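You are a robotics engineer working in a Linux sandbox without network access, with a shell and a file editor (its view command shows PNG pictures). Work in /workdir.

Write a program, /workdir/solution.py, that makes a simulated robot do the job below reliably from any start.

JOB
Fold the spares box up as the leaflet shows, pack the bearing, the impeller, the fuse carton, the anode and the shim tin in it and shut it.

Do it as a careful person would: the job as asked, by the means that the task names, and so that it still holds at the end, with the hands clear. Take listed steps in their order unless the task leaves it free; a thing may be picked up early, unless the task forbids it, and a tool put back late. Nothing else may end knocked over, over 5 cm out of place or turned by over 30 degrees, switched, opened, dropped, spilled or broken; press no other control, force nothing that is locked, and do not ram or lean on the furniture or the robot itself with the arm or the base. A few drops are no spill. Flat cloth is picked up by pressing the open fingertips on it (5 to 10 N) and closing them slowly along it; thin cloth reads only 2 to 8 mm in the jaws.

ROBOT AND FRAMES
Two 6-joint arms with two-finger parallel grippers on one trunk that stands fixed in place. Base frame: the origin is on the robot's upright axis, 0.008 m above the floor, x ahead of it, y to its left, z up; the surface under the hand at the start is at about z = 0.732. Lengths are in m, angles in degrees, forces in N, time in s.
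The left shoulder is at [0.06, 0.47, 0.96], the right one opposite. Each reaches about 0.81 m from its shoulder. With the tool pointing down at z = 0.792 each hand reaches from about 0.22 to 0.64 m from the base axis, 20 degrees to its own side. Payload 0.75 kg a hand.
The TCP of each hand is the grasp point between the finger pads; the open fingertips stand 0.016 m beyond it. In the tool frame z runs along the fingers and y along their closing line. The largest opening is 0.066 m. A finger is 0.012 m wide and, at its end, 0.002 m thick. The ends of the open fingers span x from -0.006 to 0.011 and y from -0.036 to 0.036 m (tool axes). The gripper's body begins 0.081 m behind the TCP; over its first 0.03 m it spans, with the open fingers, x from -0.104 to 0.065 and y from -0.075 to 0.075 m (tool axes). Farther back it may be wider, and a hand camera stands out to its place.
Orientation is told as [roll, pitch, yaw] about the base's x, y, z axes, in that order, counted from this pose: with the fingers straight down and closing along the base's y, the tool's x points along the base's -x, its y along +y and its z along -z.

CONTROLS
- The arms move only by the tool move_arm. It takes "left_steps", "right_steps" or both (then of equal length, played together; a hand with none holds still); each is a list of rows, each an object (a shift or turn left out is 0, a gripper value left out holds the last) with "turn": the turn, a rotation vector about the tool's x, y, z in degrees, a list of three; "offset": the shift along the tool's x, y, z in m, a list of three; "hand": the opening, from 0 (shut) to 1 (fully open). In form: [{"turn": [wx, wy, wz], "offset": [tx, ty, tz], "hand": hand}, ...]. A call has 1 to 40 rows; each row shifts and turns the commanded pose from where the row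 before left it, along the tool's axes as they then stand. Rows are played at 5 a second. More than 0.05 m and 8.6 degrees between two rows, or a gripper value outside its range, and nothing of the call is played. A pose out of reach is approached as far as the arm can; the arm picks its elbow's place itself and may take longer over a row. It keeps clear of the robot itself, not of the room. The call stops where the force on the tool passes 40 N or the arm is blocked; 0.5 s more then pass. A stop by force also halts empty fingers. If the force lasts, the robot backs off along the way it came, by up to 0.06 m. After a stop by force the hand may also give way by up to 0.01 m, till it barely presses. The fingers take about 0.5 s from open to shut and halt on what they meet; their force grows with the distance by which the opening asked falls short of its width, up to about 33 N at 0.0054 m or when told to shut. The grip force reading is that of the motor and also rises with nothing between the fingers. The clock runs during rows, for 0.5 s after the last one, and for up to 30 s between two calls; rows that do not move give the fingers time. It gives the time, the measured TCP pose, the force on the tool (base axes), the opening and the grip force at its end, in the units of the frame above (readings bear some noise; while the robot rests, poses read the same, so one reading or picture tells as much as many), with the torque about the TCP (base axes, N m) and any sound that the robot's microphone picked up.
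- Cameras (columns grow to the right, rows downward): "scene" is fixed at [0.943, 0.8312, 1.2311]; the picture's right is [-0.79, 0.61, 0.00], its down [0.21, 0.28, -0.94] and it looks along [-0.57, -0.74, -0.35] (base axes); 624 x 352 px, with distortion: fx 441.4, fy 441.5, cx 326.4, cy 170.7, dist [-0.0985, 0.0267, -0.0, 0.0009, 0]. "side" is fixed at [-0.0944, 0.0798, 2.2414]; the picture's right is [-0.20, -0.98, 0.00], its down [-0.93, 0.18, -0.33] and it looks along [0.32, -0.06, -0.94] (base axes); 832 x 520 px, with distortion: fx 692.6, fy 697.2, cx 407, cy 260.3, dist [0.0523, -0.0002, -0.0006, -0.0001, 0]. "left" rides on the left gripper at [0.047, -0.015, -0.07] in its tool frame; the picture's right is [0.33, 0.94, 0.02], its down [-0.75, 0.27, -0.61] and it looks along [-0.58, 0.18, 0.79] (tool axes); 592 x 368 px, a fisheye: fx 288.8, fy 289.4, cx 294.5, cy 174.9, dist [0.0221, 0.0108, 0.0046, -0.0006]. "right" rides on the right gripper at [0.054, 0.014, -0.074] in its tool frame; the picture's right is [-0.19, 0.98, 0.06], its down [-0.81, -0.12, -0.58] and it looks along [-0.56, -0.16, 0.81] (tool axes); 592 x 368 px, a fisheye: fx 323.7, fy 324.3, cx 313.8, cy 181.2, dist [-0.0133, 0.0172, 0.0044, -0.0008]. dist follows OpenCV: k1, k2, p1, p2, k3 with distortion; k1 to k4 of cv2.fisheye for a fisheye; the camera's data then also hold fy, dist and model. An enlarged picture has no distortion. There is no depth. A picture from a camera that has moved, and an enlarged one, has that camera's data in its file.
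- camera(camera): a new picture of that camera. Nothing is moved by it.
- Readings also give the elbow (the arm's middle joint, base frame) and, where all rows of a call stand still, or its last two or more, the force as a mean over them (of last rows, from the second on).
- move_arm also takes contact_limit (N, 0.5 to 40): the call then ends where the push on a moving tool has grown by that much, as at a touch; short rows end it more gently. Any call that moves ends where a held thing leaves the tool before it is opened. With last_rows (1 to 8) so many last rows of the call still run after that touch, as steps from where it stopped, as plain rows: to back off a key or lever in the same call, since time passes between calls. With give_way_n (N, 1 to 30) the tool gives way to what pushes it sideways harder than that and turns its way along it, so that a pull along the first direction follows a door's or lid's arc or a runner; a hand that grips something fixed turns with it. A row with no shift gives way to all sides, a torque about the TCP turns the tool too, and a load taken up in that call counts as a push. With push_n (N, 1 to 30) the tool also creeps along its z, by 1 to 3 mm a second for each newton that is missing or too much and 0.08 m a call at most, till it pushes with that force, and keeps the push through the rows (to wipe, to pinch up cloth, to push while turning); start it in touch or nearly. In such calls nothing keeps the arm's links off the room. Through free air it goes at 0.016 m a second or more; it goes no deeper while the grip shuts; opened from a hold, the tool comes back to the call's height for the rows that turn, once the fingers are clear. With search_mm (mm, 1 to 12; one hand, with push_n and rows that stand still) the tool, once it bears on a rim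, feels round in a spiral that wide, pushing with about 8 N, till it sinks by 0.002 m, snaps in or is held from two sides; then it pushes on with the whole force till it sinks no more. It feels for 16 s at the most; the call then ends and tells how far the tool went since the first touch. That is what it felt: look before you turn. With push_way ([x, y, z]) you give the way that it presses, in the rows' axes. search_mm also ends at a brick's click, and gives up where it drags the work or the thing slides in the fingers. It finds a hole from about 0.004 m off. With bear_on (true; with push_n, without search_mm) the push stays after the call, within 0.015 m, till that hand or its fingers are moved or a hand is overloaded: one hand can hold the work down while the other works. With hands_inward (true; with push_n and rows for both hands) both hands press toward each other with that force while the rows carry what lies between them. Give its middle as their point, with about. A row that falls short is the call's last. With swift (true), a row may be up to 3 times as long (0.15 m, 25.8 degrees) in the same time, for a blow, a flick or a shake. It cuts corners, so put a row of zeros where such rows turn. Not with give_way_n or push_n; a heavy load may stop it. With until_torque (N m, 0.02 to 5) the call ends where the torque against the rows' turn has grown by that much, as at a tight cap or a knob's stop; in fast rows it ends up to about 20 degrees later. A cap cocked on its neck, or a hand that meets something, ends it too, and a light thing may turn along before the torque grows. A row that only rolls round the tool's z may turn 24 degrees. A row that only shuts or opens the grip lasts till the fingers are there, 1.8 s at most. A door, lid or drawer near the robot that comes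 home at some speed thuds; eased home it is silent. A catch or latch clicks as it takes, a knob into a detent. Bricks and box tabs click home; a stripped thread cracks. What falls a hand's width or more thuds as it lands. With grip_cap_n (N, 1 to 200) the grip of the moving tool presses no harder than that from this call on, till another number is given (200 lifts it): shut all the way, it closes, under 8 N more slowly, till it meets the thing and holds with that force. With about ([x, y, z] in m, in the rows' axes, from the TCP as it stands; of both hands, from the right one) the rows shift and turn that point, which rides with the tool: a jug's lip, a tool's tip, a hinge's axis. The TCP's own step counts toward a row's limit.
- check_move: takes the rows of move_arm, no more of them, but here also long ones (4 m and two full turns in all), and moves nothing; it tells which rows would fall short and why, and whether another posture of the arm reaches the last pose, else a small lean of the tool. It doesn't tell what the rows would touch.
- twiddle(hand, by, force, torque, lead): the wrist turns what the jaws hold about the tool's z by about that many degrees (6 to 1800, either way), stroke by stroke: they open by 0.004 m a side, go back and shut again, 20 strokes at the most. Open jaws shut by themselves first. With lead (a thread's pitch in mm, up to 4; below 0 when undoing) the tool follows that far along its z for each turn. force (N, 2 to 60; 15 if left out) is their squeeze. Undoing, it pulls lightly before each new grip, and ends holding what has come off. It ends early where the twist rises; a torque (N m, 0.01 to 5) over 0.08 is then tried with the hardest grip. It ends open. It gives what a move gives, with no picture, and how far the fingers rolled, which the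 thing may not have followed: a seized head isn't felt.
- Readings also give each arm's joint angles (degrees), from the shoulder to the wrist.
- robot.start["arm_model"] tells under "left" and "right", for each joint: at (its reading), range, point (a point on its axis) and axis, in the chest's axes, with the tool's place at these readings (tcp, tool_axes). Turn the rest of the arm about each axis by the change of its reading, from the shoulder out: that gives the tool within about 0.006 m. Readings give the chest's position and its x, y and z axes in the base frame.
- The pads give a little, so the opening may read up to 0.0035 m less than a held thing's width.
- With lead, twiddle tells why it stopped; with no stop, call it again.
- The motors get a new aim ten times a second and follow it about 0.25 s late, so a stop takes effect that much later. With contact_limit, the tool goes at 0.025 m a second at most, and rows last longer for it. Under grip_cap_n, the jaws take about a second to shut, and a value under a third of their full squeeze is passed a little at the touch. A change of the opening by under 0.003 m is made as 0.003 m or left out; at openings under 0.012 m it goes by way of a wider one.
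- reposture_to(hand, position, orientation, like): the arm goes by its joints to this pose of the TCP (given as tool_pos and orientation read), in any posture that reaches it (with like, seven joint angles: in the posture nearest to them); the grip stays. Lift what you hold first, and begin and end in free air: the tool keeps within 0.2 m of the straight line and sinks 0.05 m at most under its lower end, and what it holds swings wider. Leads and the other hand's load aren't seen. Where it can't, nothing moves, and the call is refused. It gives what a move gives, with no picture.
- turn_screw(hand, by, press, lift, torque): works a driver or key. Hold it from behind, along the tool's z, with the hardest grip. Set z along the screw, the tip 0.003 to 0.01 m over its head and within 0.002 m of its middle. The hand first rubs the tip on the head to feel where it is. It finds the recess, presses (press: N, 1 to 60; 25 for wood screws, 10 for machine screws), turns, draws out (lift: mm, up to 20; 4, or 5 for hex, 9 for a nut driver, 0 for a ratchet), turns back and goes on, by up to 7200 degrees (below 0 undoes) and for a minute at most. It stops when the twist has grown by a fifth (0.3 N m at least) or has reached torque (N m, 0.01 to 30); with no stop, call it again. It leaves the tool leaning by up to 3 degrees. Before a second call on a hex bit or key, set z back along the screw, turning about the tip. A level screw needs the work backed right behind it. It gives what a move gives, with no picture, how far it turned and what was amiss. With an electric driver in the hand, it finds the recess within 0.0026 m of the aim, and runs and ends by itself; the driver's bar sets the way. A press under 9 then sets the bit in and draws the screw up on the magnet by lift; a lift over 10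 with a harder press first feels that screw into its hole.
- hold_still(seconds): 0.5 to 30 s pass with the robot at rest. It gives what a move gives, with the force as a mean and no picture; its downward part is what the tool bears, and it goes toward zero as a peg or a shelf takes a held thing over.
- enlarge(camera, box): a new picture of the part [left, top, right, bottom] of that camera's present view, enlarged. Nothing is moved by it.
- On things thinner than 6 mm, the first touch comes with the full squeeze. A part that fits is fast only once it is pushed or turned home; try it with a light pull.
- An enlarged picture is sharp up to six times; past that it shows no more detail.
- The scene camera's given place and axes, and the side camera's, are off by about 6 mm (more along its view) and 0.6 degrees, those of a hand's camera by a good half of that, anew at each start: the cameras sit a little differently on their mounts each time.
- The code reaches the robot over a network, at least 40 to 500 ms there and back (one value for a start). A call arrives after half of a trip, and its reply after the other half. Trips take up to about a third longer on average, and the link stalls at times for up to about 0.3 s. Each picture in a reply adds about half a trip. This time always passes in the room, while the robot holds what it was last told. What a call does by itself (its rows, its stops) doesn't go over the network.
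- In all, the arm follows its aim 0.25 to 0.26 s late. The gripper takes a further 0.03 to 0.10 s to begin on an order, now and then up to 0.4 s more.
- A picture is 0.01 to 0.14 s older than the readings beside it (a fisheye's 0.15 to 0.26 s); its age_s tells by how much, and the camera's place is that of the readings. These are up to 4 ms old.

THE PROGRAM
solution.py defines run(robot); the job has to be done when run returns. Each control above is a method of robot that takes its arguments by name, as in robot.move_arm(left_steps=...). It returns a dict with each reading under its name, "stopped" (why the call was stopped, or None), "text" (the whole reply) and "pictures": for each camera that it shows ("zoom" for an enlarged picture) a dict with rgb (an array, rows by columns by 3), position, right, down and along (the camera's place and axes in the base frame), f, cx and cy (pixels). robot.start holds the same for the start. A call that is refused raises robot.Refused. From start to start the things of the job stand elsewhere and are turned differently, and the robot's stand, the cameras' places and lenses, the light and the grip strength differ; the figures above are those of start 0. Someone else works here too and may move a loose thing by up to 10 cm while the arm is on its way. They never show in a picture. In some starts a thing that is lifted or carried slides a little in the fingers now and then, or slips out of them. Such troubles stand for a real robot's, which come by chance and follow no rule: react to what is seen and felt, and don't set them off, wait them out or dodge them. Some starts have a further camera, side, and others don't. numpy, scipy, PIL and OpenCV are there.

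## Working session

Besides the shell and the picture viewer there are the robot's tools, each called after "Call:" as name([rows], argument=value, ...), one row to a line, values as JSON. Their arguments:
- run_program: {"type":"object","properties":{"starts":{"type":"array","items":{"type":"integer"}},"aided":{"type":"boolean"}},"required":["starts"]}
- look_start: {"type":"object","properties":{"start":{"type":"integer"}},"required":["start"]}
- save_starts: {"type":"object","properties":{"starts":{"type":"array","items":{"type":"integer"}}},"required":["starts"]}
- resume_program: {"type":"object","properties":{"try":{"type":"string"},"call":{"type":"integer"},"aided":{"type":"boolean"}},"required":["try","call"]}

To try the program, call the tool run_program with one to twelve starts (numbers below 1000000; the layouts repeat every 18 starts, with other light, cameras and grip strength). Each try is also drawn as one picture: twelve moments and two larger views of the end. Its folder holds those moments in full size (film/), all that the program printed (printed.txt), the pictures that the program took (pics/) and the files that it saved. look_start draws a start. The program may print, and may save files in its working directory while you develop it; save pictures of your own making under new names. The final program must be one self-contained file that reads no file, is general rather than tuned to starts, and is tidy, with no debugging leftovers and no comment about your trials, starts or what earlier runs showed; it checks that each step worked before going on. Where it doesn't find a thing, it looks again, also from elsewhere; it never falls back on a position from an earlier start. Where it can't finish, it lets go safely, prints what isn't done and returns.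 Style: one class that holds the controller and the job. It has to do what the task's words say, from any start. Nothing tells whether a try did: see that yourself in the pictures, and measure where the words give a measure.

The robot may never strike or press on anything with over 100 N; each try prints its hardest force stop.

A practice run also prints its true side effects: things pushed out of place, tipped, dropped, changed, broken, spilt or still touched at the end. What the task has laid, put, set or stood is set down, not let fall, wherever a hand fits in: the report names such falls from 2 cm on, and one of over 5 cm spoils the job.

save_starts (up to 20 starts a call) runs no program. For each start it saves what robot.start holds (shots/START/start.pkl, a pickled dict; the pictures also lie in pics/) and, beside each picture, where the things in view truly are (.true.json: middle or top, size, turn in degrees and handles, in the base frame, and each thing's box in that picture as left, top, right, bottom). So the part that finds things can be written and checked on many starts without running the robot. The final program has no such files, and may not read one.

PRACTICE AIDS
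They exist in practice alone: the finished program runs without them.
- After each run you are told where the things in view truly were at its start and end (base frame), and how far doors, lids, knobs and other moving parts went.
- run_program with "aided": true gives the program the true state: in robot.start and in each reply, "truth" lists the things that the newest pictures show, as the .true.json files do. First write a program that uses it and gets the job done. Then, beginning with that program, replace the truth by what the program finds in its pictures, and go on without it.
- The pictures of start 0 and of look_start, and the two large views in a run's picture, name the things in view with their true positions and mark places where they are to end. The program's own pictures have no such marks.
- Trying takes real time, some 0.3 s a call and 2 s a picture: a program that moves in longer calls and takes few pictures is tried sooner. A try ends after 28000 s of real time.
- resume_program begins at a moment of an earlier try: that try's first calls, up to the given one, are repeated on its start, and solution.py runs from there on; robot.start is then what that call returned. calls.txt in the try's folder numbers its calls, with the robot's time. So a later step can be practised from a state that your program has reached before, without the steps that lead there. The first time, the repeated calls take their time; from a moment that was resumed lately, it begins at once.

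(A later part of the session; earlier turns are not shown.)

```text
start 315: the program ran to its end; ended at 1652 s after 600 calls; force stops 0; side effects: none; picture: runs/095_start315/film.png
truly, at the start (base frame, m): spares box middle [0.381, -0.103, 0.736], turned 21.0 degrees; bearing middle [0.384, -0.399, 0.745], turned 77.0 degrees; spares box inside top [0.38, -0.101, 0.737], turned 21.0 degrees; impeller middle [0.495, -0.364, 0.745], turned 123.0 degrees; fuse carton middle [0.675, -0.428, 0.744], turned -122.0 degrees; anode middle [0.54, 0.221, 0.744], turned 127.0 degrees; shim tin middle [0.339, 0.292, 0.744], turned -120.0 degrees; spares box inner wall middle [0.438, -0.254, 0.736], turned to -0.0 degrees (shut 90.0, open 0.0); spares box wall top middle [0.428, -0.228, 0.736], turned to -0.0 degrees (shut 90.0, open 0.0); spares box back wall middle [0.343, -0.003, 0.736], turned to -0.0 degrees (shut 90.0, open 0.0); spares box lid middle [0.308, 0.091, 0.736], turned to 0.0 degrees (shut 90.0, open 0.0); spares box front wall middle [0.418, -0.202, 0.736], turned to -0.0 degrees (shut 90.0, open 0.0); spares box left front ear middle [0.305, -0.246, 0.736], turned to -0.0 degrees (shut 90.0, open 0.0); spares box left lid wing middle [0.203, 0.055, 0.736], turned to 0.0 degrees (shut 90.0, open 0.0); spares box left back ear middle [0.23, -0.046, 0.736], turned to 0.0 degrees (shut 90.0, open 0.0); spares box lid flap middle [0.274, 0.182, 0.736], turned to 0.0 degrees (shut 90.0, open 0.0)
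truly, at the end (base frame, m): spares box middle [0.398, -0.086, 0.736], turned 5.0 degrees; bearing middle [0.353, -0.121, 0.748], turned 96.0 degrees; spares box inside top [0.398, -0.084, 0.737], turned 5.0 degrees; impeller middle [0.348, -0.06, 0.748], turned -69.0 degrees; fuse carton middle [0.45, -0.101, 0.747], turned -99.0 degrees; anode middle [0.444, -0.043, 0.747], turned 94.0 degrees; shim tin middle [0.401, -0.089, 0.747], turned 110.0 degrees; spares box wall top middle [0.404, -0.164, 0.785], turned to 90.0 degrees (shut 90.0, open 0.0); spares box left front ear middle [0.337, -0.17, 0.76], turned to 89.6 degrees (shut 90.0, open 0.0); spares box front wall middle [0.405, -0.168, 0.761], turned to 89.4 degrees (shut 90.0, open 0.0); spares box inner wall middle [0.404, -0.161, 0.761], turned to 89.2 degrees (shut 90.0, open 0.0); spares box lid flap middle [0.404, -0.156, 0.764], turned to 86.7 degrees (shut 90.0, open 0.0); spares box right front ear middle [0.471, -0.159, 0.761], turned to 89.6 degrees (shut 90.0, open 0.0); spares box left side middle [0.302, -0.094, 0.761], turned to 89.9 degrees (shut 90.0, open 0.0); spares box left lid wing middle [0.307, -0.089, 0.765], turned to 93.0 degrees (shut 90.0, open 0.0); spares box lid middle [0.397, -0.079, 0.784], turned to 92.9 degrees (shut 90.0, open 0.0)
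truly, parts that move: spares box inner wall turns from 90 (shut) to 0 (open) degrees: -0 at the start, -1.3 to 112.3 on the way, 89.2 at the end; spares box wall top turns from 90 (shut) to 0 (open) degrees: -0 at the start, -0 to 97.8 on the way, 90 at the end; spares box back wall turns from 90 (shut) to 0 (open) degrees: -0 at the start, -0 to 90.7 on the way, 87.4 at the end; spares box lid turns from 90 (shut) to 0 (open) degrees: 0 at the start, -1.8 to 92.9 on the way, 92.9 at the end; spares box front wall turns from 90 (shut) to 0 (open) degrees: -0 at the start, -0.1 to 91.3 on the way, 89.4 at the end; spares box left front ear turns from 90 (shut) to 0 (open) degrees: -0 at the start, -41.3 to 172 on the way, 89.6 at the end; spares box left lid wing turns from 90 (shut) to 0 (open) degrees: 0 at the start, 0 to 172 on the way, 93 at the end; spares box left back ear turns from 90 (shut) to 0 (open) degrees: 0 at the start, -41.2 to 172 on the way, 89.4 at the end
The box is packed and shut.

start 316: the program ran to its end; ended at 1743 s after 630 calls; force stops 0; side effects: none; picture: runs/095_start316/film.png
truly, at the start (base frame, m): spares box middle [0.302, -0.155, 0.734], turned 4.0 degrees; bearing middle [0.495, -0.4, 0.743], turned 20.0 degrees; spares box inside top [0.302, -0.153, 0.736], turned 4.0 degrees; impeller middle [0.422, 0.303, 0.743], turned -161.0 degrees; fuse carton middle [0.36, -0.386, 0.743], turned -127.0 degrees; anode middle [0.257, -0.447, 0.742], turned -30.0 degrees; shim tin middle [0.408, 0.204, 0.743], turned 11.0 degrees; spares box back wall middle [0.294, -0.049, 0.734], turned to -0.0 degrees (shut 90.0, open 0.0); spares box lid middle [0.286, 0.052, 0.734], turned to 0.0 degrees (shut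 90.0, open 0.0); spares box right lid wing middle [0.396, 0.064, 0.734], turned to 0.0 degrees (shut 90.0, open 0.0); spares box left lid wing middle [0.175, 0.047, 0.734], turned to 0.0 degrees (shut 90.0, open 0.0); spares box right back ear middle [0.414, -0.04, 0.734], turned to 0.0 degrees (shut 90.0, open 0.0); spares box left back ear middle [0.173, -0.058, 0.734], turned to 0.0 degrees (shut 90.0, open 0.0); spares box lid flap middle [0.279, 0.148, 0.734], turned to 0.0 degrees (shut 90.0, open 0.0); spares box right side middle [0.423, -0.145, 0.734], turned to 0.0 degrees (shut 90.0, open 0.0); spares box left side middle [0.181, -0.164, 0.734], turned to 0.0 degrees (shut 90.0, open 0.0)
truly, at the end (base frame, m): spares box middle [0.354, -0.112, 0.734], turned 0.0 degrees; bearing middle [0.306, -0.143, 0.746], turned 39.0 degrees; spares box inside top [0.354, -0.11, 0.736], turned 0.0 degrees; impeller middle [0.308, -0.079, 0.746], turned -75.0 degrees; fuse carton middle [0.399, -0.141, 0.746], turned -148.0 degrees; anode middle [0.357, -0.112, 0.745], turned 32.0 degrees; shim tin middle [0.405, -0.083, 0.746], turned 85.0 degrees; spares box wall top middle [0.354, -0.19, 0.783], turned to 89.3 degrees (shut 90.0, open 0.0); spares box left front ear middle [0.287, -0.19, 0.759], turned to 89.6 degrees (shut 90.0, open 0.0); spares box front wall middle [0.354, -0.193, 0.759], turned to 89.4 degrees (shut 90.0, open 0.0); spares box inner wall middle [0.354, -0.186, 0.759], turned to 89.9 degrees (shut 90.0, open 0.0); spares box lid flap middle [0.354, -0.182, 0.762], turned to 86.8 degrees (shut 90.0, open 0.0); spares box right front ear middle [0.421, -0.19, 0.758], turned to 89.6 degrees (shut 90.0, open 0.0); spares box lid middle [0.354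, -0.104, 0.783], turned to 92.9 degrees (shut 90.0, open 0.0); spares box left lid wing middle [0.263, -0.107, 0.764], turned to 91.6 degrees (shut 90.0, open 0.0); spares box left side middle [0.257, -0.111, 0.759], turned to 89.3 degrees (shut 90.0, open 0.0)
truly, parts that move: spares box back wall turns from 90 (shut) to 0 (open) degrees: -0 at the start, -0.2 to 90.9 on the way, 87.5 at the end; spares box lid turns from 90 (shut) to 0 (open) degrees: 0 at the start, -2.2 to 92.9 on the way, 92.9 at the end; spares box right lid wing turns from 90 (shut) to 0 (open) degrees: 0 at the start, -0.2 to 172 on the way, 93.6 at the end; spares box left lid wing turns from 90 (shut) to 0 (open) degrees: 0 at the start, 0 to 172 on the way, 91.6 at the end; spares box right back ear turns from 90 (shut) to 0 (open) degrees: 0 at the start, -14.4 to 172 on the way, 89.5 at the end; spares box left back ear turns from 90 (shut) to 0 (open) degrees: 0 at the start, -38.7 to 172 on the way, 89.4 at the end; spares box lid flap turns from 90 (shut) to 0 (open) degrees: 0 at the start, -40 to 106.1 on the way, 86.8 at the end; spares box right side turns from 90 (shut) to 0 (open) degrees: 0 at the start, 0 to 141.6 on the way, 90.7 at the end
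The box is packed and shut.

start 317: the program ran to its end; ended at 1798 s after 619 calls; force stops 1, the hardest at 43 N; side effects: none; picture: runs/095_start317/film.png
truly, at the start (base frame, m): spares box middle [0.341, -0.138, 0.732], turned 10.0 degrees; bearing middle [0.654, -0.41, 0.741], turned 45.0 degrees; spares box inside top [0.341, -0.137, 0.733], turned 10.0 degrees; impeller middle [0.564, 0.27, 0.741], turned 116.0 degrees; fuse carton middle [0.423, -0.412, 0.74], turned 103.0 degrees; anode middle [0.417, 0.25, 0.74], turned -15.0 degrees; shim tin middle [0.582, -0.545, 0.74], turned 35.0 degrees; spares box inner wall middle [0.37, -0.297, 0.732], turned to -0.0 degrees (shut 90.0, open 0.0); spares box lid middle [0.304, 0.066, 0.732], turned to 0.0 degrees (shut 90.0, open 0.0); spares box back wall middle [0.322, -0.034, 0.732], turned to -0.0 degrees (shut 90.0, open 0.0); spares box wall top middle [0.365, -0.27, 0.732], turned to -0.0 degrees (shut 90.0, open 0.0); spares box left lid wing middle [0.195, 0.049, 0.732], turned to 0.0 degrees (shut 90.0, open 0.0); spares box left back ear middle [0.203, -0.056, 0.732], turned to 0.0 degrees (shut 90.0, open 0.0); spares box front wall middle [0.36, -0.243, 0.732], turned to -0.0 degrees (shut 90.0, open 0.0); spares box right lid wing middle [0.413, 0.089, 0.732], turned to 0.0 degrees (shut 90.0, open 0.0); spares box lid flap middle [0.287, 0.161, 0.732], turned to 0.0 degrees (shut 90.0, open 0.0)
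truly, at the end (base frame, m): spares box middle [0.369, -0.104, 0.732], turned 3.0 degrees; bearing middle [0.323, -0.135, 0.744], turned -134.0 degrees; spares box inside top [0.368, -0.102, 0.733], turned 3.0 degrees; impeller middle [0.32, -0.073, 0.744], turned 48.0 degrees; fuse carton middle [0.415, -0.126, 0.743], turned 33.0 degrees; anode middle [0.408, -0.071, 0.743], turned -72.0 degrees; shim tin middle [0.376, -0.099, 0.743], turned 162.0 degrees; spares box wall top middle [0.372, -0.182, 0.781], turned to 86.7 degrees (shut 90.0, open 0.0); spares box left front ear middle [0.305, -0.185, 0.757], turned to 89.6 degrees (shut 90.0, open 0.0); spares box front wall middle [0.373, -0.185, 0.757], turned to 89.4 degrees (shut 90.0, open 0.0); spares box inner wall middle [0.372, -0.178, 0.757], turned to 92.5 degrees (shut 90.0, open 0.0); spares box lid flap middle [0.372, -0.174, 0.76], turned to 86.9 degrees (shut 90.0, open 0.0); spares box right front ear middle [0.44, -0.179, 0.756], turned to 89.6 degrees (shut 90.0, open 0.0); spares box lid middle [0.368, -0.097, 0.781], turned to 92.8 degrees (shut 90.0, open 0.0); spares box left lid wing middle [0.277, -0.104, 0.762], turned to 92.7 degrees (shut 90.0, open 0.0); spares box left side middle [0.272, -0.108, 0.757], turned to 89.3 degrees (shut 90.0, open 0.0)
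truly, parts that move: spares box inner wall turns from 90 (shut) to 0 (open) degrees: -0 at the start, -0 to 112.3 on the way, 92.5 at the end; spares box lid turns from 90 (shut) to 0 (open) degrees: 0 at the start, -1.9 to 92.8 on the way, 92.8 at the end; spares box back wall turns from 90 (shut) to 0 (open) degrees: -0 at the start, -0 to 90.7 on the way, 87.5 at the end; spares box wall top turns from 90 (shut) to 0 (open) degrees: -0 at the start, -0 to 96.8 on the way, 86.7 at the end; spares box left lid wing turns from 90 (shut) to 0 (open) degrees: 0 at the start, 0 to 172 on the way, 92.7 at the end; spares box left back ear turns from 90 (shut) to 0 (open) degrees: 0 at the start, -47.6 to 172 on the way, 89.5 at the end; spares box front wall turns from 90 (shut) to 0 (open) degrees: -0 at the start, -0.1 to 91.3 on the way, 89.4 at the end; spares box right lid wing turns from 90 (shut) to 0 (open) degrees: 0 at the start, 0 to 172 on the way, 94.9 at the end
Trouble: stopped in row 5 (right hand): the force on the tool passed its limit at 43 N (the readings are from after the stop); the commanded pose is now the measured one
The box is packed and shut.

start 318: the program ran to its end; ended at 1891 s after 714 calls; force stops 0; side effects: shim tin was let fall 5 cm into its place; picture: runs/095_start318/film.png
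truly, at the start (base frame, m): spares box middle [0.375, -0.067, 0.742], turned 35.0 degrees; bearing middle [0.269, 0.279, 0.75], turned 174.0 degrees; spares box inside top [0.374, -0.065, 0.743], turned 35.0 degrees; impeller middle [0.691, -0.23, 0.751], turned -138.0 degrees; fuse carton middle [0.577, -0.217, 0.75], turned 177.0 degrees; anode middle [0.439, 0.371, 0.75], turned -158.0 degrees; shim tin middle [0.531, -0.34, 0.75], turned -15.0 degrees; spares box right lid wing middle [0.344, 0.169, 0.742], turned to 0.0 degrees (shut 90.0, open 0.0); spares box lid middle [0.255, 0.103, 0.742], turned to 0.0 degrees (shut 90.0, open 0.0); spares box right back ear middle [0.413, 0.089, 0.742], turned to 0.0 degrees (shut 90.0, open 0.0); spares box back wall middle [0.314, 0.02, 0.742], turned to -0.0 degrees (shut 90.0, open 0.0); spares box lid flap middle [0.2, 0.182, 0.742], turned to 0.0 degrees (shut 90.0, open 0.0); spares box left front ear middle [0.337, -0.224, 0.742], turned to -0.0 degrees (shut 90.0, open 0.0); spares box left lid wing middle [0.163, 0.042, 0.742], turned to 0.0 degrees (shut 90.0, open 0.0); spares box right side middle [0.474, 0.003, 0.742], turned to 0.0 degrees (shut 90.0, open 0.0); spares box left side middle [0.276, -0.136, 0.742], turned to 0.0 degrees (shut 90.0, open 0.0)
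truly, at the end (base frame, m): spares box middle [0.402, -0.088, 0.742], turned 2.0 degrees; bearing middle [0.355, -0.054, 0.753], turned -85.0 degrees; spares box inside top [0.402, -0.087, 0.743], turned 2.0 degrees; impeller middle [0.359, -0.115, 0.754], turned -175.0 degrees; fuse carton middle [0.448, -0.111, 0.753], turned 33.0 degrees; anode middle [0.447, -0.052, 0.753], turned 106.0 degrees; shim tin middle [0.519, -0.284, 0.762], turned 14.0 degrees; spares box lid flap middle [0.392, 0.164, 0.872], turned to 50.0 degrees (shut 90.0, open 0.0); spares box wall top middle [0.405, -0.167, 0.791], turned to 84.8 degrees (shut 90.0, open 0.0); spares box left front ear middle [0.338, -0.169, 0.767], turned to 89.6 degrees (shut 90.0, open 0.0); spares box front wall middle [0.406, -0.17, 0.766], turned to 89.4 degrees (shut 90.0, open 0.0); spares box left lid wing middle [0.304, 0.087, 0.828], turned to 92.7 degrees (shut 90.0, open 0.0); spares box inner wall middle [0.405, -0.163, 0.767], turned to 94.3 degrees (shut 90.0, open 0.0); spares box lid middle [0.395, 0.098, 0.811], turned to -0.7 degrees (shut 90.0, open 0.0); spares box right front ear middle [0.473, -0.164, 0.766], turned to 89.6 degrees (shut 90.0, open 0.0); spares box right lid wing middle [0.486, 0.094, 0.828], turned to 92.0 degrees (shut 90.0, open 0.0)
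truly, parts that move: spares box right lid wing turns from 90 (shut) to 0 (open) degrees: 0 at the start, 0 to 172 on the way, 92 at the end; spares box lid turns from 90 (shut) to 0 (open) degrees: 0 at the start, -1.5 to 12.5 on the way, -0.7 at the end; spares box right back ear turns from 90 (shut) to 0 (open) degrees: 0 at the start, -11.8 to 172 on the way, 85.4 at the end; spares box back wall turns from 90 (shut) to 0 (open) degrees: -0 at the start, -0 to 90.9 on the way, 33.7 at the end; spares box lid flap turns from 90 (shut) to 0 (open) degrees: 0 at the start, -39.8 to 56 on the way, 50 at the end; spares box left front ear turns from 90 (shut) to 0 (open) degrees: -0 at the start, -28.7 to 172 on the way, 89.6 at the end; spares box left lid wing turns from 90 (shut) to 0 (open) degrees: 0 at the start, 0 to 172 on the way, 92.7 at the end; spares box right side turns from 90 (shut) to 0 (open) degrees: 0 at the start, 0 to 140.3 on the way, 90 at the end
Trouble: stopped in row 5 (right hand): the held thing left the tool; the commanded pose is now the measured one
Trouble: the shim tin is not in the jaws
Trouble: the shim tin is not in the jaws
Trouble: the shim tin is not in the jaws
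Trouble: the shim tin is not in the jaws
Not done: pack the shim tin; shut the lid

start 319: the program ran to its end; ended at 1743 s after 588 calls; force stops 0; side effects: none; picture: runs/095_start319/film.png
truly, at the start (base frame, m): spares box middle [0.388, -0.189, 0.742], turned -4.0 degrees; bearing middle [0.538, -0.44, 0.751], turned -27.0 degrees; spares box inside top [0.388, -0.188, 0.743], turned -4.0 degrees; impeller middle [0.658, 0.22, 0.751], turned -86.0 degrees; fuse carton middle [0.41, -0.539, 0.75], turned -35.0 degrees; anode middle [0.701, -0.474, 0.75], turned -44.0 degrees; shim tin middle [0.553, 0.212, 0.751], turned 143.0 degrees; spares box left lid wing middle [0.291, 0.028, 0.742], turned to 0.0 degrees (shut 90.0, open 0.0); spares box left back ear middle [0.274, -0.076, 0.742], turned to 0.0 degrees (shut 90.0, open 0.0); spares box lid middle [0.401, 0.017, 0.742], turned to 0.0 degrees (shut 90.0, open 0.0); spares box back wall middle [0.394, -0.083, 0.742], turned to -0.0 degrees (shut 90.0, open 0.0); spares box lid flap middle [0.407, 0.114, 0.742], turned to 0.0 degrees (shut 90.0, open 0.0); spares box left side middle [0.267, -0.181, 0.742], turned to 0.0 degrees (shut 90.0, open 0.0); spares box right lid wing middle [0.512, 0.013, 0.742], turned to 0.0 degrees (shut 90.0, open 0.0); spares box right back ear middle [0.515, -0.092, 0.742], turned to 0.0 degrees (shut 90.0, open 0.0); spares box inner wall middle [0.377, -0.351, 0.742], turned to -0.0 degrees (shut 90.0, open 0.0)
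truly, at the end (base frame, m): spares box middle [0.373, -0.103, 0.742], turned 2.0 degrees; bearing middle [0.323, -0.14, 0.754], turned -116.0 degrees; spares box inside top [0.373, -0.102, 0.743], turned 2.0 degrees; impeller middle [0.323, -0.076, 0.754], turned 153.0 degrees; fuse carton middle [0.425, -0.126, 0.753], turned 78.0 degrees; anode middle [0.375, -0.108, 0.753], turned 151.0 degrees; shim tin middle [0.424, -0.074, 0.754], turned -164.0 degrees; spares box wall top middle [0.376, -0.182, 0.791], turned to 90.5 degrees (shut 90.0, open 0.0); spares box left front ear middle [0.309, -0.184, 0.766], turned to 89.6 degrees (shut 90.0, open 0.0); spares box front wall middle [0.376, -0.185, 0.767], turned to 89.4 degrees (shut 90.0, open 0.0); spares box inner wall middle [0.376, -0.178, 0.767], turned to 88.7 degrees (shut 90.0, open 0.0); spares box lid flap middle [0.375, -0.174, 0.77], turned to 87.0 degrees (shut 90.0, open 0.0); spares box right front ear middle [0.443, -0.179, 0.766], turned to 89.6 degrees (shut 90.0, open 0.0); spares box lid middle [0.373, -0.096, 0.791], turned to 92.6 degrees (shut 90.0, open 0.0); spares box left lid wing middle [0.283, -0.103, 0.772], turned to 96.1 degrees (shut 90.0, open 0.0); spares box left side middle [0.277, -0.107, 0.767], turned to 90.9 degrees (shut 90.0, open 0.0)
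truly, parts that move: spares box left lid wing turns from 90 (shut) to 0 (open) degrees: 0 at the start, 0 to 172 on the way, 96.1 at the end; spares box left back ear turns from 90 (shut) to 0 (open) degrees: 0 at the start, -40.1 to 172 on the way, 90.3 at the end; spares box lid turns from 90 (shut) to 0 (open) degrees: 0 at the start, -1.8 to 92.6 on the way, 92.6 at the end; spares box back wall turns from 90 (shut) to 0 (open) degrees: -0 at the start, -0.7 to 90.9 on the way, 87.5 at the end; spares box lid flap turns from 90 (shut) to 0 (open) degrees: 0 at the start, -40.5 to 110 on the way, 87 at the end; spares box left side turns from 90 (shut) to 0 (open) degrees: 0 at the start, 0 to 150 on the way, 90.9 at the end; spares box right lid wing turns from 90 (shut) to 0 (open) degrees: 0 at the start, 0 to 172 on the way, 93.7 at the end; spares box right back ear turns from 90 (shut) to 0 (open) degrees: 0 at the start, -14.2 to 172 on the way, 90 at the end
The box is packed and shut.

start 320: the program ran to its end; ended at 1786 s after 651 calls; force stops 0; side effects: none; picture: runs/095_start320/film.png
truly, at the start (base frame, m): spares box middle [0.351, -0.215, 0.737], turned 31.0 degrees; bearing middle [0.356, 0.142, 0.746], turned 124.0 degrees; spares box inside top [0.35, -0.213, 0.739], turned 31.0 degrees; impeller middle [0.533, -0.561, 0.746], turned 11.0 degrees; fuse carton middle [0.428, -0.506, 0.746], turned -129.0 degrees; anode middle [0.505, -0.468, 0.745], turned -39.0 degrees; shim tin middle [0.299, 0.193, 0.746], turned -72.0 degrees; spares box left front ear middle [0.302, -0.369, 0.737], turned to -0.0 degrees (shut 90.0, open 0.0); spares box wall top middle [0.419, -0.33, 0.737], turned to -0.0 degrees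 (shut 90.0, open 0.0); spares box front wall middle [0.405, -0.306, 0.737], turned to -0.0 degrees (shut 90.0, open 0.0); spares box inner wall middle [0.433, -0.354, 0.737], turned to -0.0 degrees (shut 90.0, open 0.0); spares box left side middle [0.247, -0.277, 0.737], turned to 0.0 degrees (shut 90.0, open 0.0); spares box lid middle [0.245, -0.037, 0.737], turned to -0.0 degrees (shut 90.0, open 0.0); spares box right lid wing middle [0.339, 0.023, 0.737], turned to 0.0 degrees (shut 90.0, open 0.0); spares box lid flap middle [0.196, 0.046, 0.737], turned to 0.0 degrees (shut 90.0, open 0.0); spares box back wall middle [0.297, -0.123, 0.737], turned to -0.0 degrees (shut 90.0, open 0.0)
truly, at the end (base frame, m): spares box middle [0.355, -0.114, 0.737], turned 0.0 degrees; bearing middle [0.308, -0.081, 0.749], turned 170.0 degrees; spares box inside top [0.355, -0.112, 0.739], turned 0.0 degrees; impeller middle [0.305, -0.146, 0.749], turned 16.0 degrees; fuse carton middle [0.405, -0.142, 0.749], turned -79.0 degrees; anode middle [0.354, -0.117, 0.748], turned 90.0 degrees; shim tin middle [0.406, -0.086, 0.749], turned 30.0 degrees; spares box wall top middle [0.355, -0.193, 0.787], turned to 89.8 degrees (shut 90.0, open 0.0); spares box left front ear middle [0.288, -0.193, 0.762], turned to 89.6 degrees (shut 90.0, open 0.0); spares box front wall middle [0.355, -0.196, 0.762], turned to 89.4 degrees (shut 90.0, open 0.0); spares box inner wall middle [0.355, -0.189, 0.762], turned to 89.4 degrees (shut 90.0, open 0.0); spares box lid flap middle [0.355, -0.184, 0.764], turned to 86.5 degrees (shut 90.0, open 0.0); spares box right front ear middle [0.423, -0.192, 0.762], turned to 89.6 degrees (shut 90.0, open 0.0); spares box lid middle [0.355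, -0.107, 0.786], turned to 93.2 degrees (shut 90.0, open 0.0); spares box left lid wing middle [0.264, -0.111, 0.767], turned to 92.3 degrees (shut 90.0, open 0.0); spares box left side middle [0.258, -0.115, 0.762], turned to 89.5 degrees (shut 90.0, open 0.0)
truly, parts that move: spares box left front ear turns from 90 (shut) to 0 (open) degrees: -0 at the start, -49.8 to 172 on the way, 89.6 at the end; spares box wall top turns from 90 (shut) to 0 (open) degrees: -0 at the start, -0 to 97.9 on the way, 89.8 at the end; spares box front wall turns from 90 (shut) to 0 (open) degrees: -0 at the start, -0 to 91.4 on the way, 89.4 at the end; spares box inner wall turns from 90 (shut) to 0 (open) degrees: -0 at the start, -0.8 to 110.3 on the way, 89.4 at the end; spares box left side turns from 90 (shut) to 0 (open) degrees: 0 at the start, 0 to 152.6 on the way, 89.5 at the end; spares box lid turns from 90 (shut) to 0 (open) degrees: -0 at the start, -3.6 to 93.2 on the way, 93.2 at the end; spares box right lid wing turns from 90 (shut) to 0 (open) degrees: 0 at the start, 0 to 172 on the way, 94.4 at the end; spares box lid flap turns from 90 (shut) to 0 (open) degrees: 0 at the start, -40 to 109.3 on the way, 86.5 at the end
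Trouble: the far wing has not stayed in
The box is packed and shut.

start 321: the program ran to its end; ended at 1692 s after 568 calls; force stops 0; side effects: none; picture: runs/095_start321/film.png
truly, at the start (base frame, m): spares box middle [0.429, -0.098, 0.748], turned 5.0 degrees; bearing middle [0.593, 0.248, 0.756], turned -52.0 degrees; spares box inside top [0.429, -0.096, 0.749], turned 5.0 degrees; impeller middle [0.462, -0.418, 0.757], turned -2.0 degrees; fuse carton middle [0.596, -0.444, 0.756], turned 59.0 degrees; anode middle [0.416, 0.316, 0.756], turned -91.0 degrees; shim tin middle [0.77, -0.365, 0.756], turned 4.0 degrees; spares box left back ear middle [0.299, -0.003, 0.748], turned to 0.0 degrees (shut 90.0, open 0.0); spares box back wall middle [0.42, 0.008, 0.748], turned to -0.0 degrees (shut 90.0, open 0.0); spares box left lid wing middle [0.3, 0.102, 0.748], turned to 0.0 degrees (shut 90.0, open 0.0); spares box lid middle [0.411, 0.109, 0.748], turned to 0.0 degrees (shut 90.0, open 0.0); spares box left side middle [0.308, -0.109, 0.748], turned to 0.0 degrees (shut 90.0, open 0.0); spares box lid flap middle [0.402, 0.205, 0.748], turned to 0.0 degrees (shut 90.0, open 0.0); spares box left front ear middle [0.318, -0.216, 0.748], turned to -0.0 degrees (shut 90.0, open 0.0); spares box right lid wing middle [0.521, 0.122, 0.748], turned to 0.0 degrees (shut 90.0, open 0.0); spares box right back ear middle [0.54, 0.018, 0.748], turned to 0.0 degrees (shut 90.0, open 0.0)
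truly, at the end (base frame, m): spares box middle [0.383, -0.097, 0.748], turned -8.0 degrees; bearing middle [0.341, -0.054, 0.759], turned -134.0 degrees; spares box inside top [0.383, -0.096, 0.749], turned -8.0 degrees; impeller middle [0.329, -0.122, 0.76], turned 8.0 degrees; fuse carton middle [0.423, -0.132, 0.759], turned 22.0 degrees; anode middle [0.389, -0.084, 0.759], turned 142.0 degrees; shim tin middle [0.439, -0.066, 0.759], turned -6.0 degrees; spares box wall top middle [0.373, -0.175, 0.797], turned to 84.8 degrees (shut 90.0, open 0.0); spares box front wall middle [0.372, -0.178, 0.772], turned to 89.4 degrees (shut 90.0, open 0.0); spares box left front ear middle [0.306, -0.166, 0.773], turned to 89.6 degrees (shut 90.0, open 0.0); spares box inner wall middle [0.373, -0.171, 0.773], turned to 94.3 degrees (shut 90.0, open 0.0); spares box lid flap middle [0.374, -0.167, 0.777], turned to 87.2 degrees (shut 90.0, open 0.0); spares box right front ear middle [0.439, -0.184, 0.772], turned to 89.6 degrees (shut 90.0, open 0.0); spares box lid middle [0.384, -0.09, 0.797], turned to 92.4 degrees (shut 90.0, open 0.0); spares box left lid wing middle [0.294, -0.081, 0.778], turned to 94.1 degrees (shut 90.0, open 0.0); spares box left side middle [0.287, -0.084, 0.772], turned to 89.2 degrees (shut 90.0, open 0.0)
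truly, parts that move: spares box left back ear turns from 90 (shut) to 0 (open) degrees: 0 at the start, -33 to 172 on the way, 89.5 at the end; spares box back wall turns from 90 (shut) to 0 (open) degrees: -0 at the start, -0 to 90.7 on the way, 87.4 at the end; spares box left lid wing turns from 90 (shut) to 0 (open) degrees: 0 at the start, -0.1 to 172 on the way, 94.1 at the end; spares box lid turns from 90 (shut) to 0 (open) degrees: 0 at the start, -2.4 to 92.4 on the way, 92.4 at the end; spares box left side turns from 90 (shut) to 0 (open) degrees: 0 at the start, 0 to 148.3 on the way, 89.2 at the end; spares box lid flap turns from 90 (shut) to 0 (open) degrees: 0 at the start, -40.8 to 108.7 on the way, 87.2 at the end; spares box left front ear turns from 90 (shut) to 0 (open) degrees: -0 at the start, -33 to 172 on the way, 89.6 at the end; spares box right lid wing turns from 90 (shut) to 0 (open) degrees: 0 at the start, 0 to 172 on the way, 92.4 at the end
The box is packed and shut.

start 322: the program ran to its end; ended at 1726 s after 606 calls; force stops 1, the hardest at 40 N; side effects: none; picture: runs/095_start322/film.png
truly, at the start (base frame, m): spares box middle [0.354, -0.115, 0.735], turned 5.0 degrees; bearing middle [0.54, 0.195, 0.744], turned -22.0 degrees; spares box inside top [0.354, -0.114, 0.736], turned 5.0 degrees; impeller middle [0.467, 0.23, 0.744], turned -46.0 degrees; fuse carton middle [0.5, -0.383, 0.743], turned 74.0 degrees; anode middle [0.281, -0.393, 0.743], turned 18.0 degrees; shim tin middle [0.639, -0.432, 0.743], turned 173.0 degrees; spares box inner wall middle [0.369, -0.276, 0.735], turned to -0.0 degrees (shut 90.0, open 0.0); spares box wall top middle [0.366, -0.249, 0.735],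 turned to -0.0 degrees (shut 90.0, open 0.0); spares box back wall middle [0.345, -0.009, 0.735], turned to -0.0 degrees (shut 90.0, open 0.0); spares box left front ear middle [0.243, -0.233, 0.735], turned to -0.0 degrees (shut 90.0, open 0.0); spares box front wall middle [0.364, -0.221, 0.735], turned to -0.0 degrees (shut 90.0, open 0.0); spares box left back ear middle [0.224, -0.021, 0.735], turned to 0.0 degrees (shut 90.0, open 0.0); spares box lid middle [0.336, 0.091, 0.735], turned to 0.0 degrees (shut 90.0, open 0.0); spares box left lid wing middle [0.225, 0.084, 0.735], turned to 0.0 degrees (shut 90.0, open 0.0); spares box left side middle [0.233, -0.126, 0.735], turned to 0.0 degrees (shut 90.0, open 0.0)
truly, at the end (base frame, m): spares box middle [0.378, -0.095, 0.735], turned 2.0 degrees; bearing middle [0.335, -0.066, 0.747], turned -51.0 degrees; spares box inside top [0.378, -0.093, 0.736], turned 2.0 degrees; impeller middle [0.38, -0.103, 0.747], turned 30.0 degrees; anode middle [0.43, -0.122, 0.746], turned 47.0 degrees; shim tin middle [0.428, -0.055, 0.746], turned -133.0 degrees; spares box wall top middle [0.381, -0.173, 0.784], turned to 88.7 degrees (shut 90.0, open 0.0); spares box left front ear middle [0.313, -0.175, 0.76], turned to 89.6 degrees (shut 90.0, open 0.0); spares box front wall middle [0.381, -0.176, 0.759], turned to 89.4 degrees (shut 90.0, open 0.0); spares box inner wall middle [0.381, -0.169, 0.76], turned to 90.4 degrees (shut 90.0, open 0.0); spares box lid flap middle [0.381, -0.165, 0.762], turned to 86.7 degrees (shut 90.0, open 0.0); spares box right front ear middle [0.448, -0.171, 0.759], turned to 89.6 degrees (shut 90.0, open 0.0); spares box lid middle [0.378, -0.087, 0.783], turned to 93.0 degrees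 (shut 90.0, open 0.0); spares box left lid wing middle [0.288, -0.093, 0.764], turned to 95.9 degrees (shut 90.0, open 0.0); spares box left side middle [0.282, -0.098, 0.759], turned to 89.4 degrees (shut 90.0, open 0.0); spares box right lid wing middle [0.468, -0.088, 0.764], turned to 96.7 degrees (shut 90.0, open 0.0)
truly, parts that move: spares box inner wall turns from 90 (shut) to 0 (open) degrees: -0 at the start, -0.2 to 110.9 on the way, 90.4 at the end; spares box wall top turns from 90 (shut) to 0 (open) degrees: -0 at the start, -0 to 97.7 on the way, 88.7 at the end; spares box back wall turns from 90 (shut) to 0 (open) degrees: -0 at the start, -0.3 to 90.9 on the way, 87.5 at the end; spares box left front ear turns from 90 (shut) to 0 (open) degrees: -0 at the start, -43.3 to 172 on the way, 89.6 at the end; spares box front wall turns from 90 (shut) to 0 (open) degrees: -0 at the start, -2.4 to 91.4 on the way, 89.4 at the end; spares box left back ear turns from 90 (shut) to 0 (open) degrees: 0 at the start, -43.3 to 172 on the way, 89.4 at the end; spares box lid turns from 90 (shut) to 0 (open) degrees: 0 at the start, -3.7 to 93 on the way, 93 at the end; spares box left lid wing turns from 90 (shut) to 0 (open) degrees: 0 at the start, 0 to 172 on the way, 95.9 at the end
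Trouble: stopped in row 15 (right hand): the force on the tool passed its limit at 40 N (the readings are from after the stop); the commanded pose is now the measured one
The box is packed and shut.

start 323: the program ran to its end; ended at 1754 s after 642 calls; force stops 0; side effects: none; picture: runs/095_start323/film.png
truly, at the start (base frame, m): spares box middle [0.376, -0.005, 0.734], turned 34.0 degrees; bearing middle [0.573, -0.204, 0.743], turned -115.0 degrees; spares box inside top [0.375, -0.004, 0.736], turned 34.0 degrees; impeller middle [0.519, -0.247, 0.743], turned 106.0 degrees; fuse carton middle [0.298, 0.371, 0.743], turned 139.0 degrees; anode middle [0.687, -0.178, 0.742], turned 86.0 degrees; shim tin middle [0.43, 0.346, 0.743], turned 0.0 degrees; spares box front wall middle [0.436, -0.093, 0.734], turned to -0.0 degrees (shut 90.0, open 0.0); spares box wall top middle [0.452, -0.116, 0.734], turned to -0.0 degrees (shut 90.0, open 0.0); spares box left front ear middle [0.337, -0.162, 0.734], turned to -0.0 degrees (shut 90.0, open 0.0); spares box inner wall middle [0.467, -0.139, 0.734], turned to -0.0 degrees (shut 90.0, open 0.0); spares box left side middle [0.276, -0.073, 0.734], turned to 0.0 degrees (shut 90.0, open 0.0); spares box right lid wing middle [0.349, 0.231, 0.734], turned to 0.0 degrees (shut 90.0, open 0.0); spares box right back ear middle [0.416, 0.15, 0.734], turned to 0.0 degrees (shut 90.0, open 0.0); spares box right front ear middle [0.537, -0.026, 0.734], turned to -0.0 degrees (shut 90.0, open 0.0); spares box lid middle [0.259, 0.166, 0.734], turned to 0.0 degrees (shut 90.0, open 0.0)
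truly, at the end (base frame, m): spares box middle [0.389, -0.03, 0.734], turned 2.0 degrees; bearing middle [0.34, -0.062, 0.746], turned 67.0 degrees; spares box inside top [0.389, -0.028, 0.736], turned 2.0 degrees; impeller middle [0.334, 0.002, 0.746], turned 47.0 degrees; fuse carton middle [0.437, 0.007, 0.746], turned -73.0 degrees; anode middle [0.388, -0.028, 0.745], turned 90.0 degrees; shim tin middle [0.441, -0.063, 0.746], turned 60.0 degrees; spares box wall top middle [0.392, -0.108, 0.783], turned to 89.6 degrees (shut 90.0, open 0.0); spares box left front ear middle [0.324, -0.111, 0.759], turned to 89.6 degrees (shut 90.0, open 0.0); spares box front wall middle [0.392, -0.112, 0.759], turned to 89.4 degrees (shut 90.0, open 0.0); spares box inner wall middle [0.392, -0.104, 0.759], turned to 89.5 degrees (shut 90.0, open 0.0); spares box lid flap middle [0.392, -0.1, 0.763], turned to 86.9 degrees (shut 90.0, open 0.0); spares box right front ear middle [0.459, -0.106, 0.758], turned to 89.6 degrees (shut 90.0, open 0.0); spares box left back ear middle [0.317, 0.046, 0.759], turned to 89.4 degrees (shut 90.0, open 0.0); spares box back wall middle [0.386, 0.053, 0.759], turned to 87.4 degrees (shut 90.0, open 0.0)
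truly, parts that move: spares box front wall turns from 90 (shut) to 0 (open) degrees: -0 at the start, -0.1 to 91.3 on the way, 89.4 at the end; spares box wall top turns from 90 (shut) to 0 (open) degrees: -0 at the start, -0 to 98.1 on the way, 89.6 at the end; spares box left front ear turns from 90 (shut) to 0 (open) degrees: -0 at the start, -29.9 to 172 on the way, 89.6 at the end; spares box inner wall turns from 90 (shut) to 0 (open) degrees: -0 at the start, -1.4 to 111.4 on the way, 89.5 at the end; spares box left side turns from 90 (shut) to 0 (open) degrees: 0 at the start, 0 to 147.5 on the way, 89.5 at the end; spares box right lid wing turns from 90 (shut) to 0 (open) degrees: 0 at the start, 0 to 172 on the way, 92.1 at the end; spares box right back ear turns from 90 (shut) to 0 (open) degrees: 0 at the start, -12.4 to 172 on the way, 89.5 at the end; spares box right front ear turns from 90 (shut) to 0 (open) degrees: -0 at the start, -12.5 to 172 on the way, 89.6 at the end
The box is packed and shut.
```

```bash
cd /workdir && cp solution.py solution_095.py && rm -rf src_095 && cp -r src src_095; grep camera runs/095_start318/calls.txt | awk '$1>560 {printf "%s ", $1}'; echo; for k in 313 322; do grep camera runs/095_start$k/calls.txt | tail -12 | head -1; done
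```

```text
565 567 569 572 574 584 586 588 590 592 594 596 598 600 602 604 606 608 610 612 619 621 623 625 627 629 631 633 635 637 644 646 648 650 652 654 656 658 660 662 669 671 674 676 678 680 682 684 686 688 690 692 694 696 698 700 707 709 711 713 
584 1637.8 s camera
566 1594.3 s camera
```

```bash
cd /workdir && dev/pc 095_start313 584 >/dev/null; cp /tmp/m.png /tmp/a.png; dev/pc 095_start322 566 > /dev/null; cp /tmp/m.png /tmp/b.png; dev/pc 095_start318 572 574 584 586 610 612; python3 -c "
import cv2,numpy as np
a,b,m=[cv2.imread('/tmp/%s.png'%n) for n in 'abm']
cv2.imwrite('/tmp/m.png',np.vstack([np.hstack([a[:,:592],b[:,:592]]),m]))"; sed -n 570,584p runs/095_start318/calls.txt
```

```text
175 175
['627_right.png', '629_right.png', '640_right.png', '642_right.png', '666_right.png', '668_right.png']
570 1582.8 s move_arm
571 1590.0 s move_arm
572 1590.2 s camera
573 1592.1 s move_arm
574 1592.3 s camera
575 1594.3 s move_arm
576 1595.1 s move_arm
577 1596.8 s move_arm
578 1598.2 s move_arm
579 1600.5 s move_arm
580 1601.3 s move_arm
581 1602.2 s move_arm
582 1603.3 s reposture_to
583 1607.7 s move_arm
584 1607.9 s camera
```

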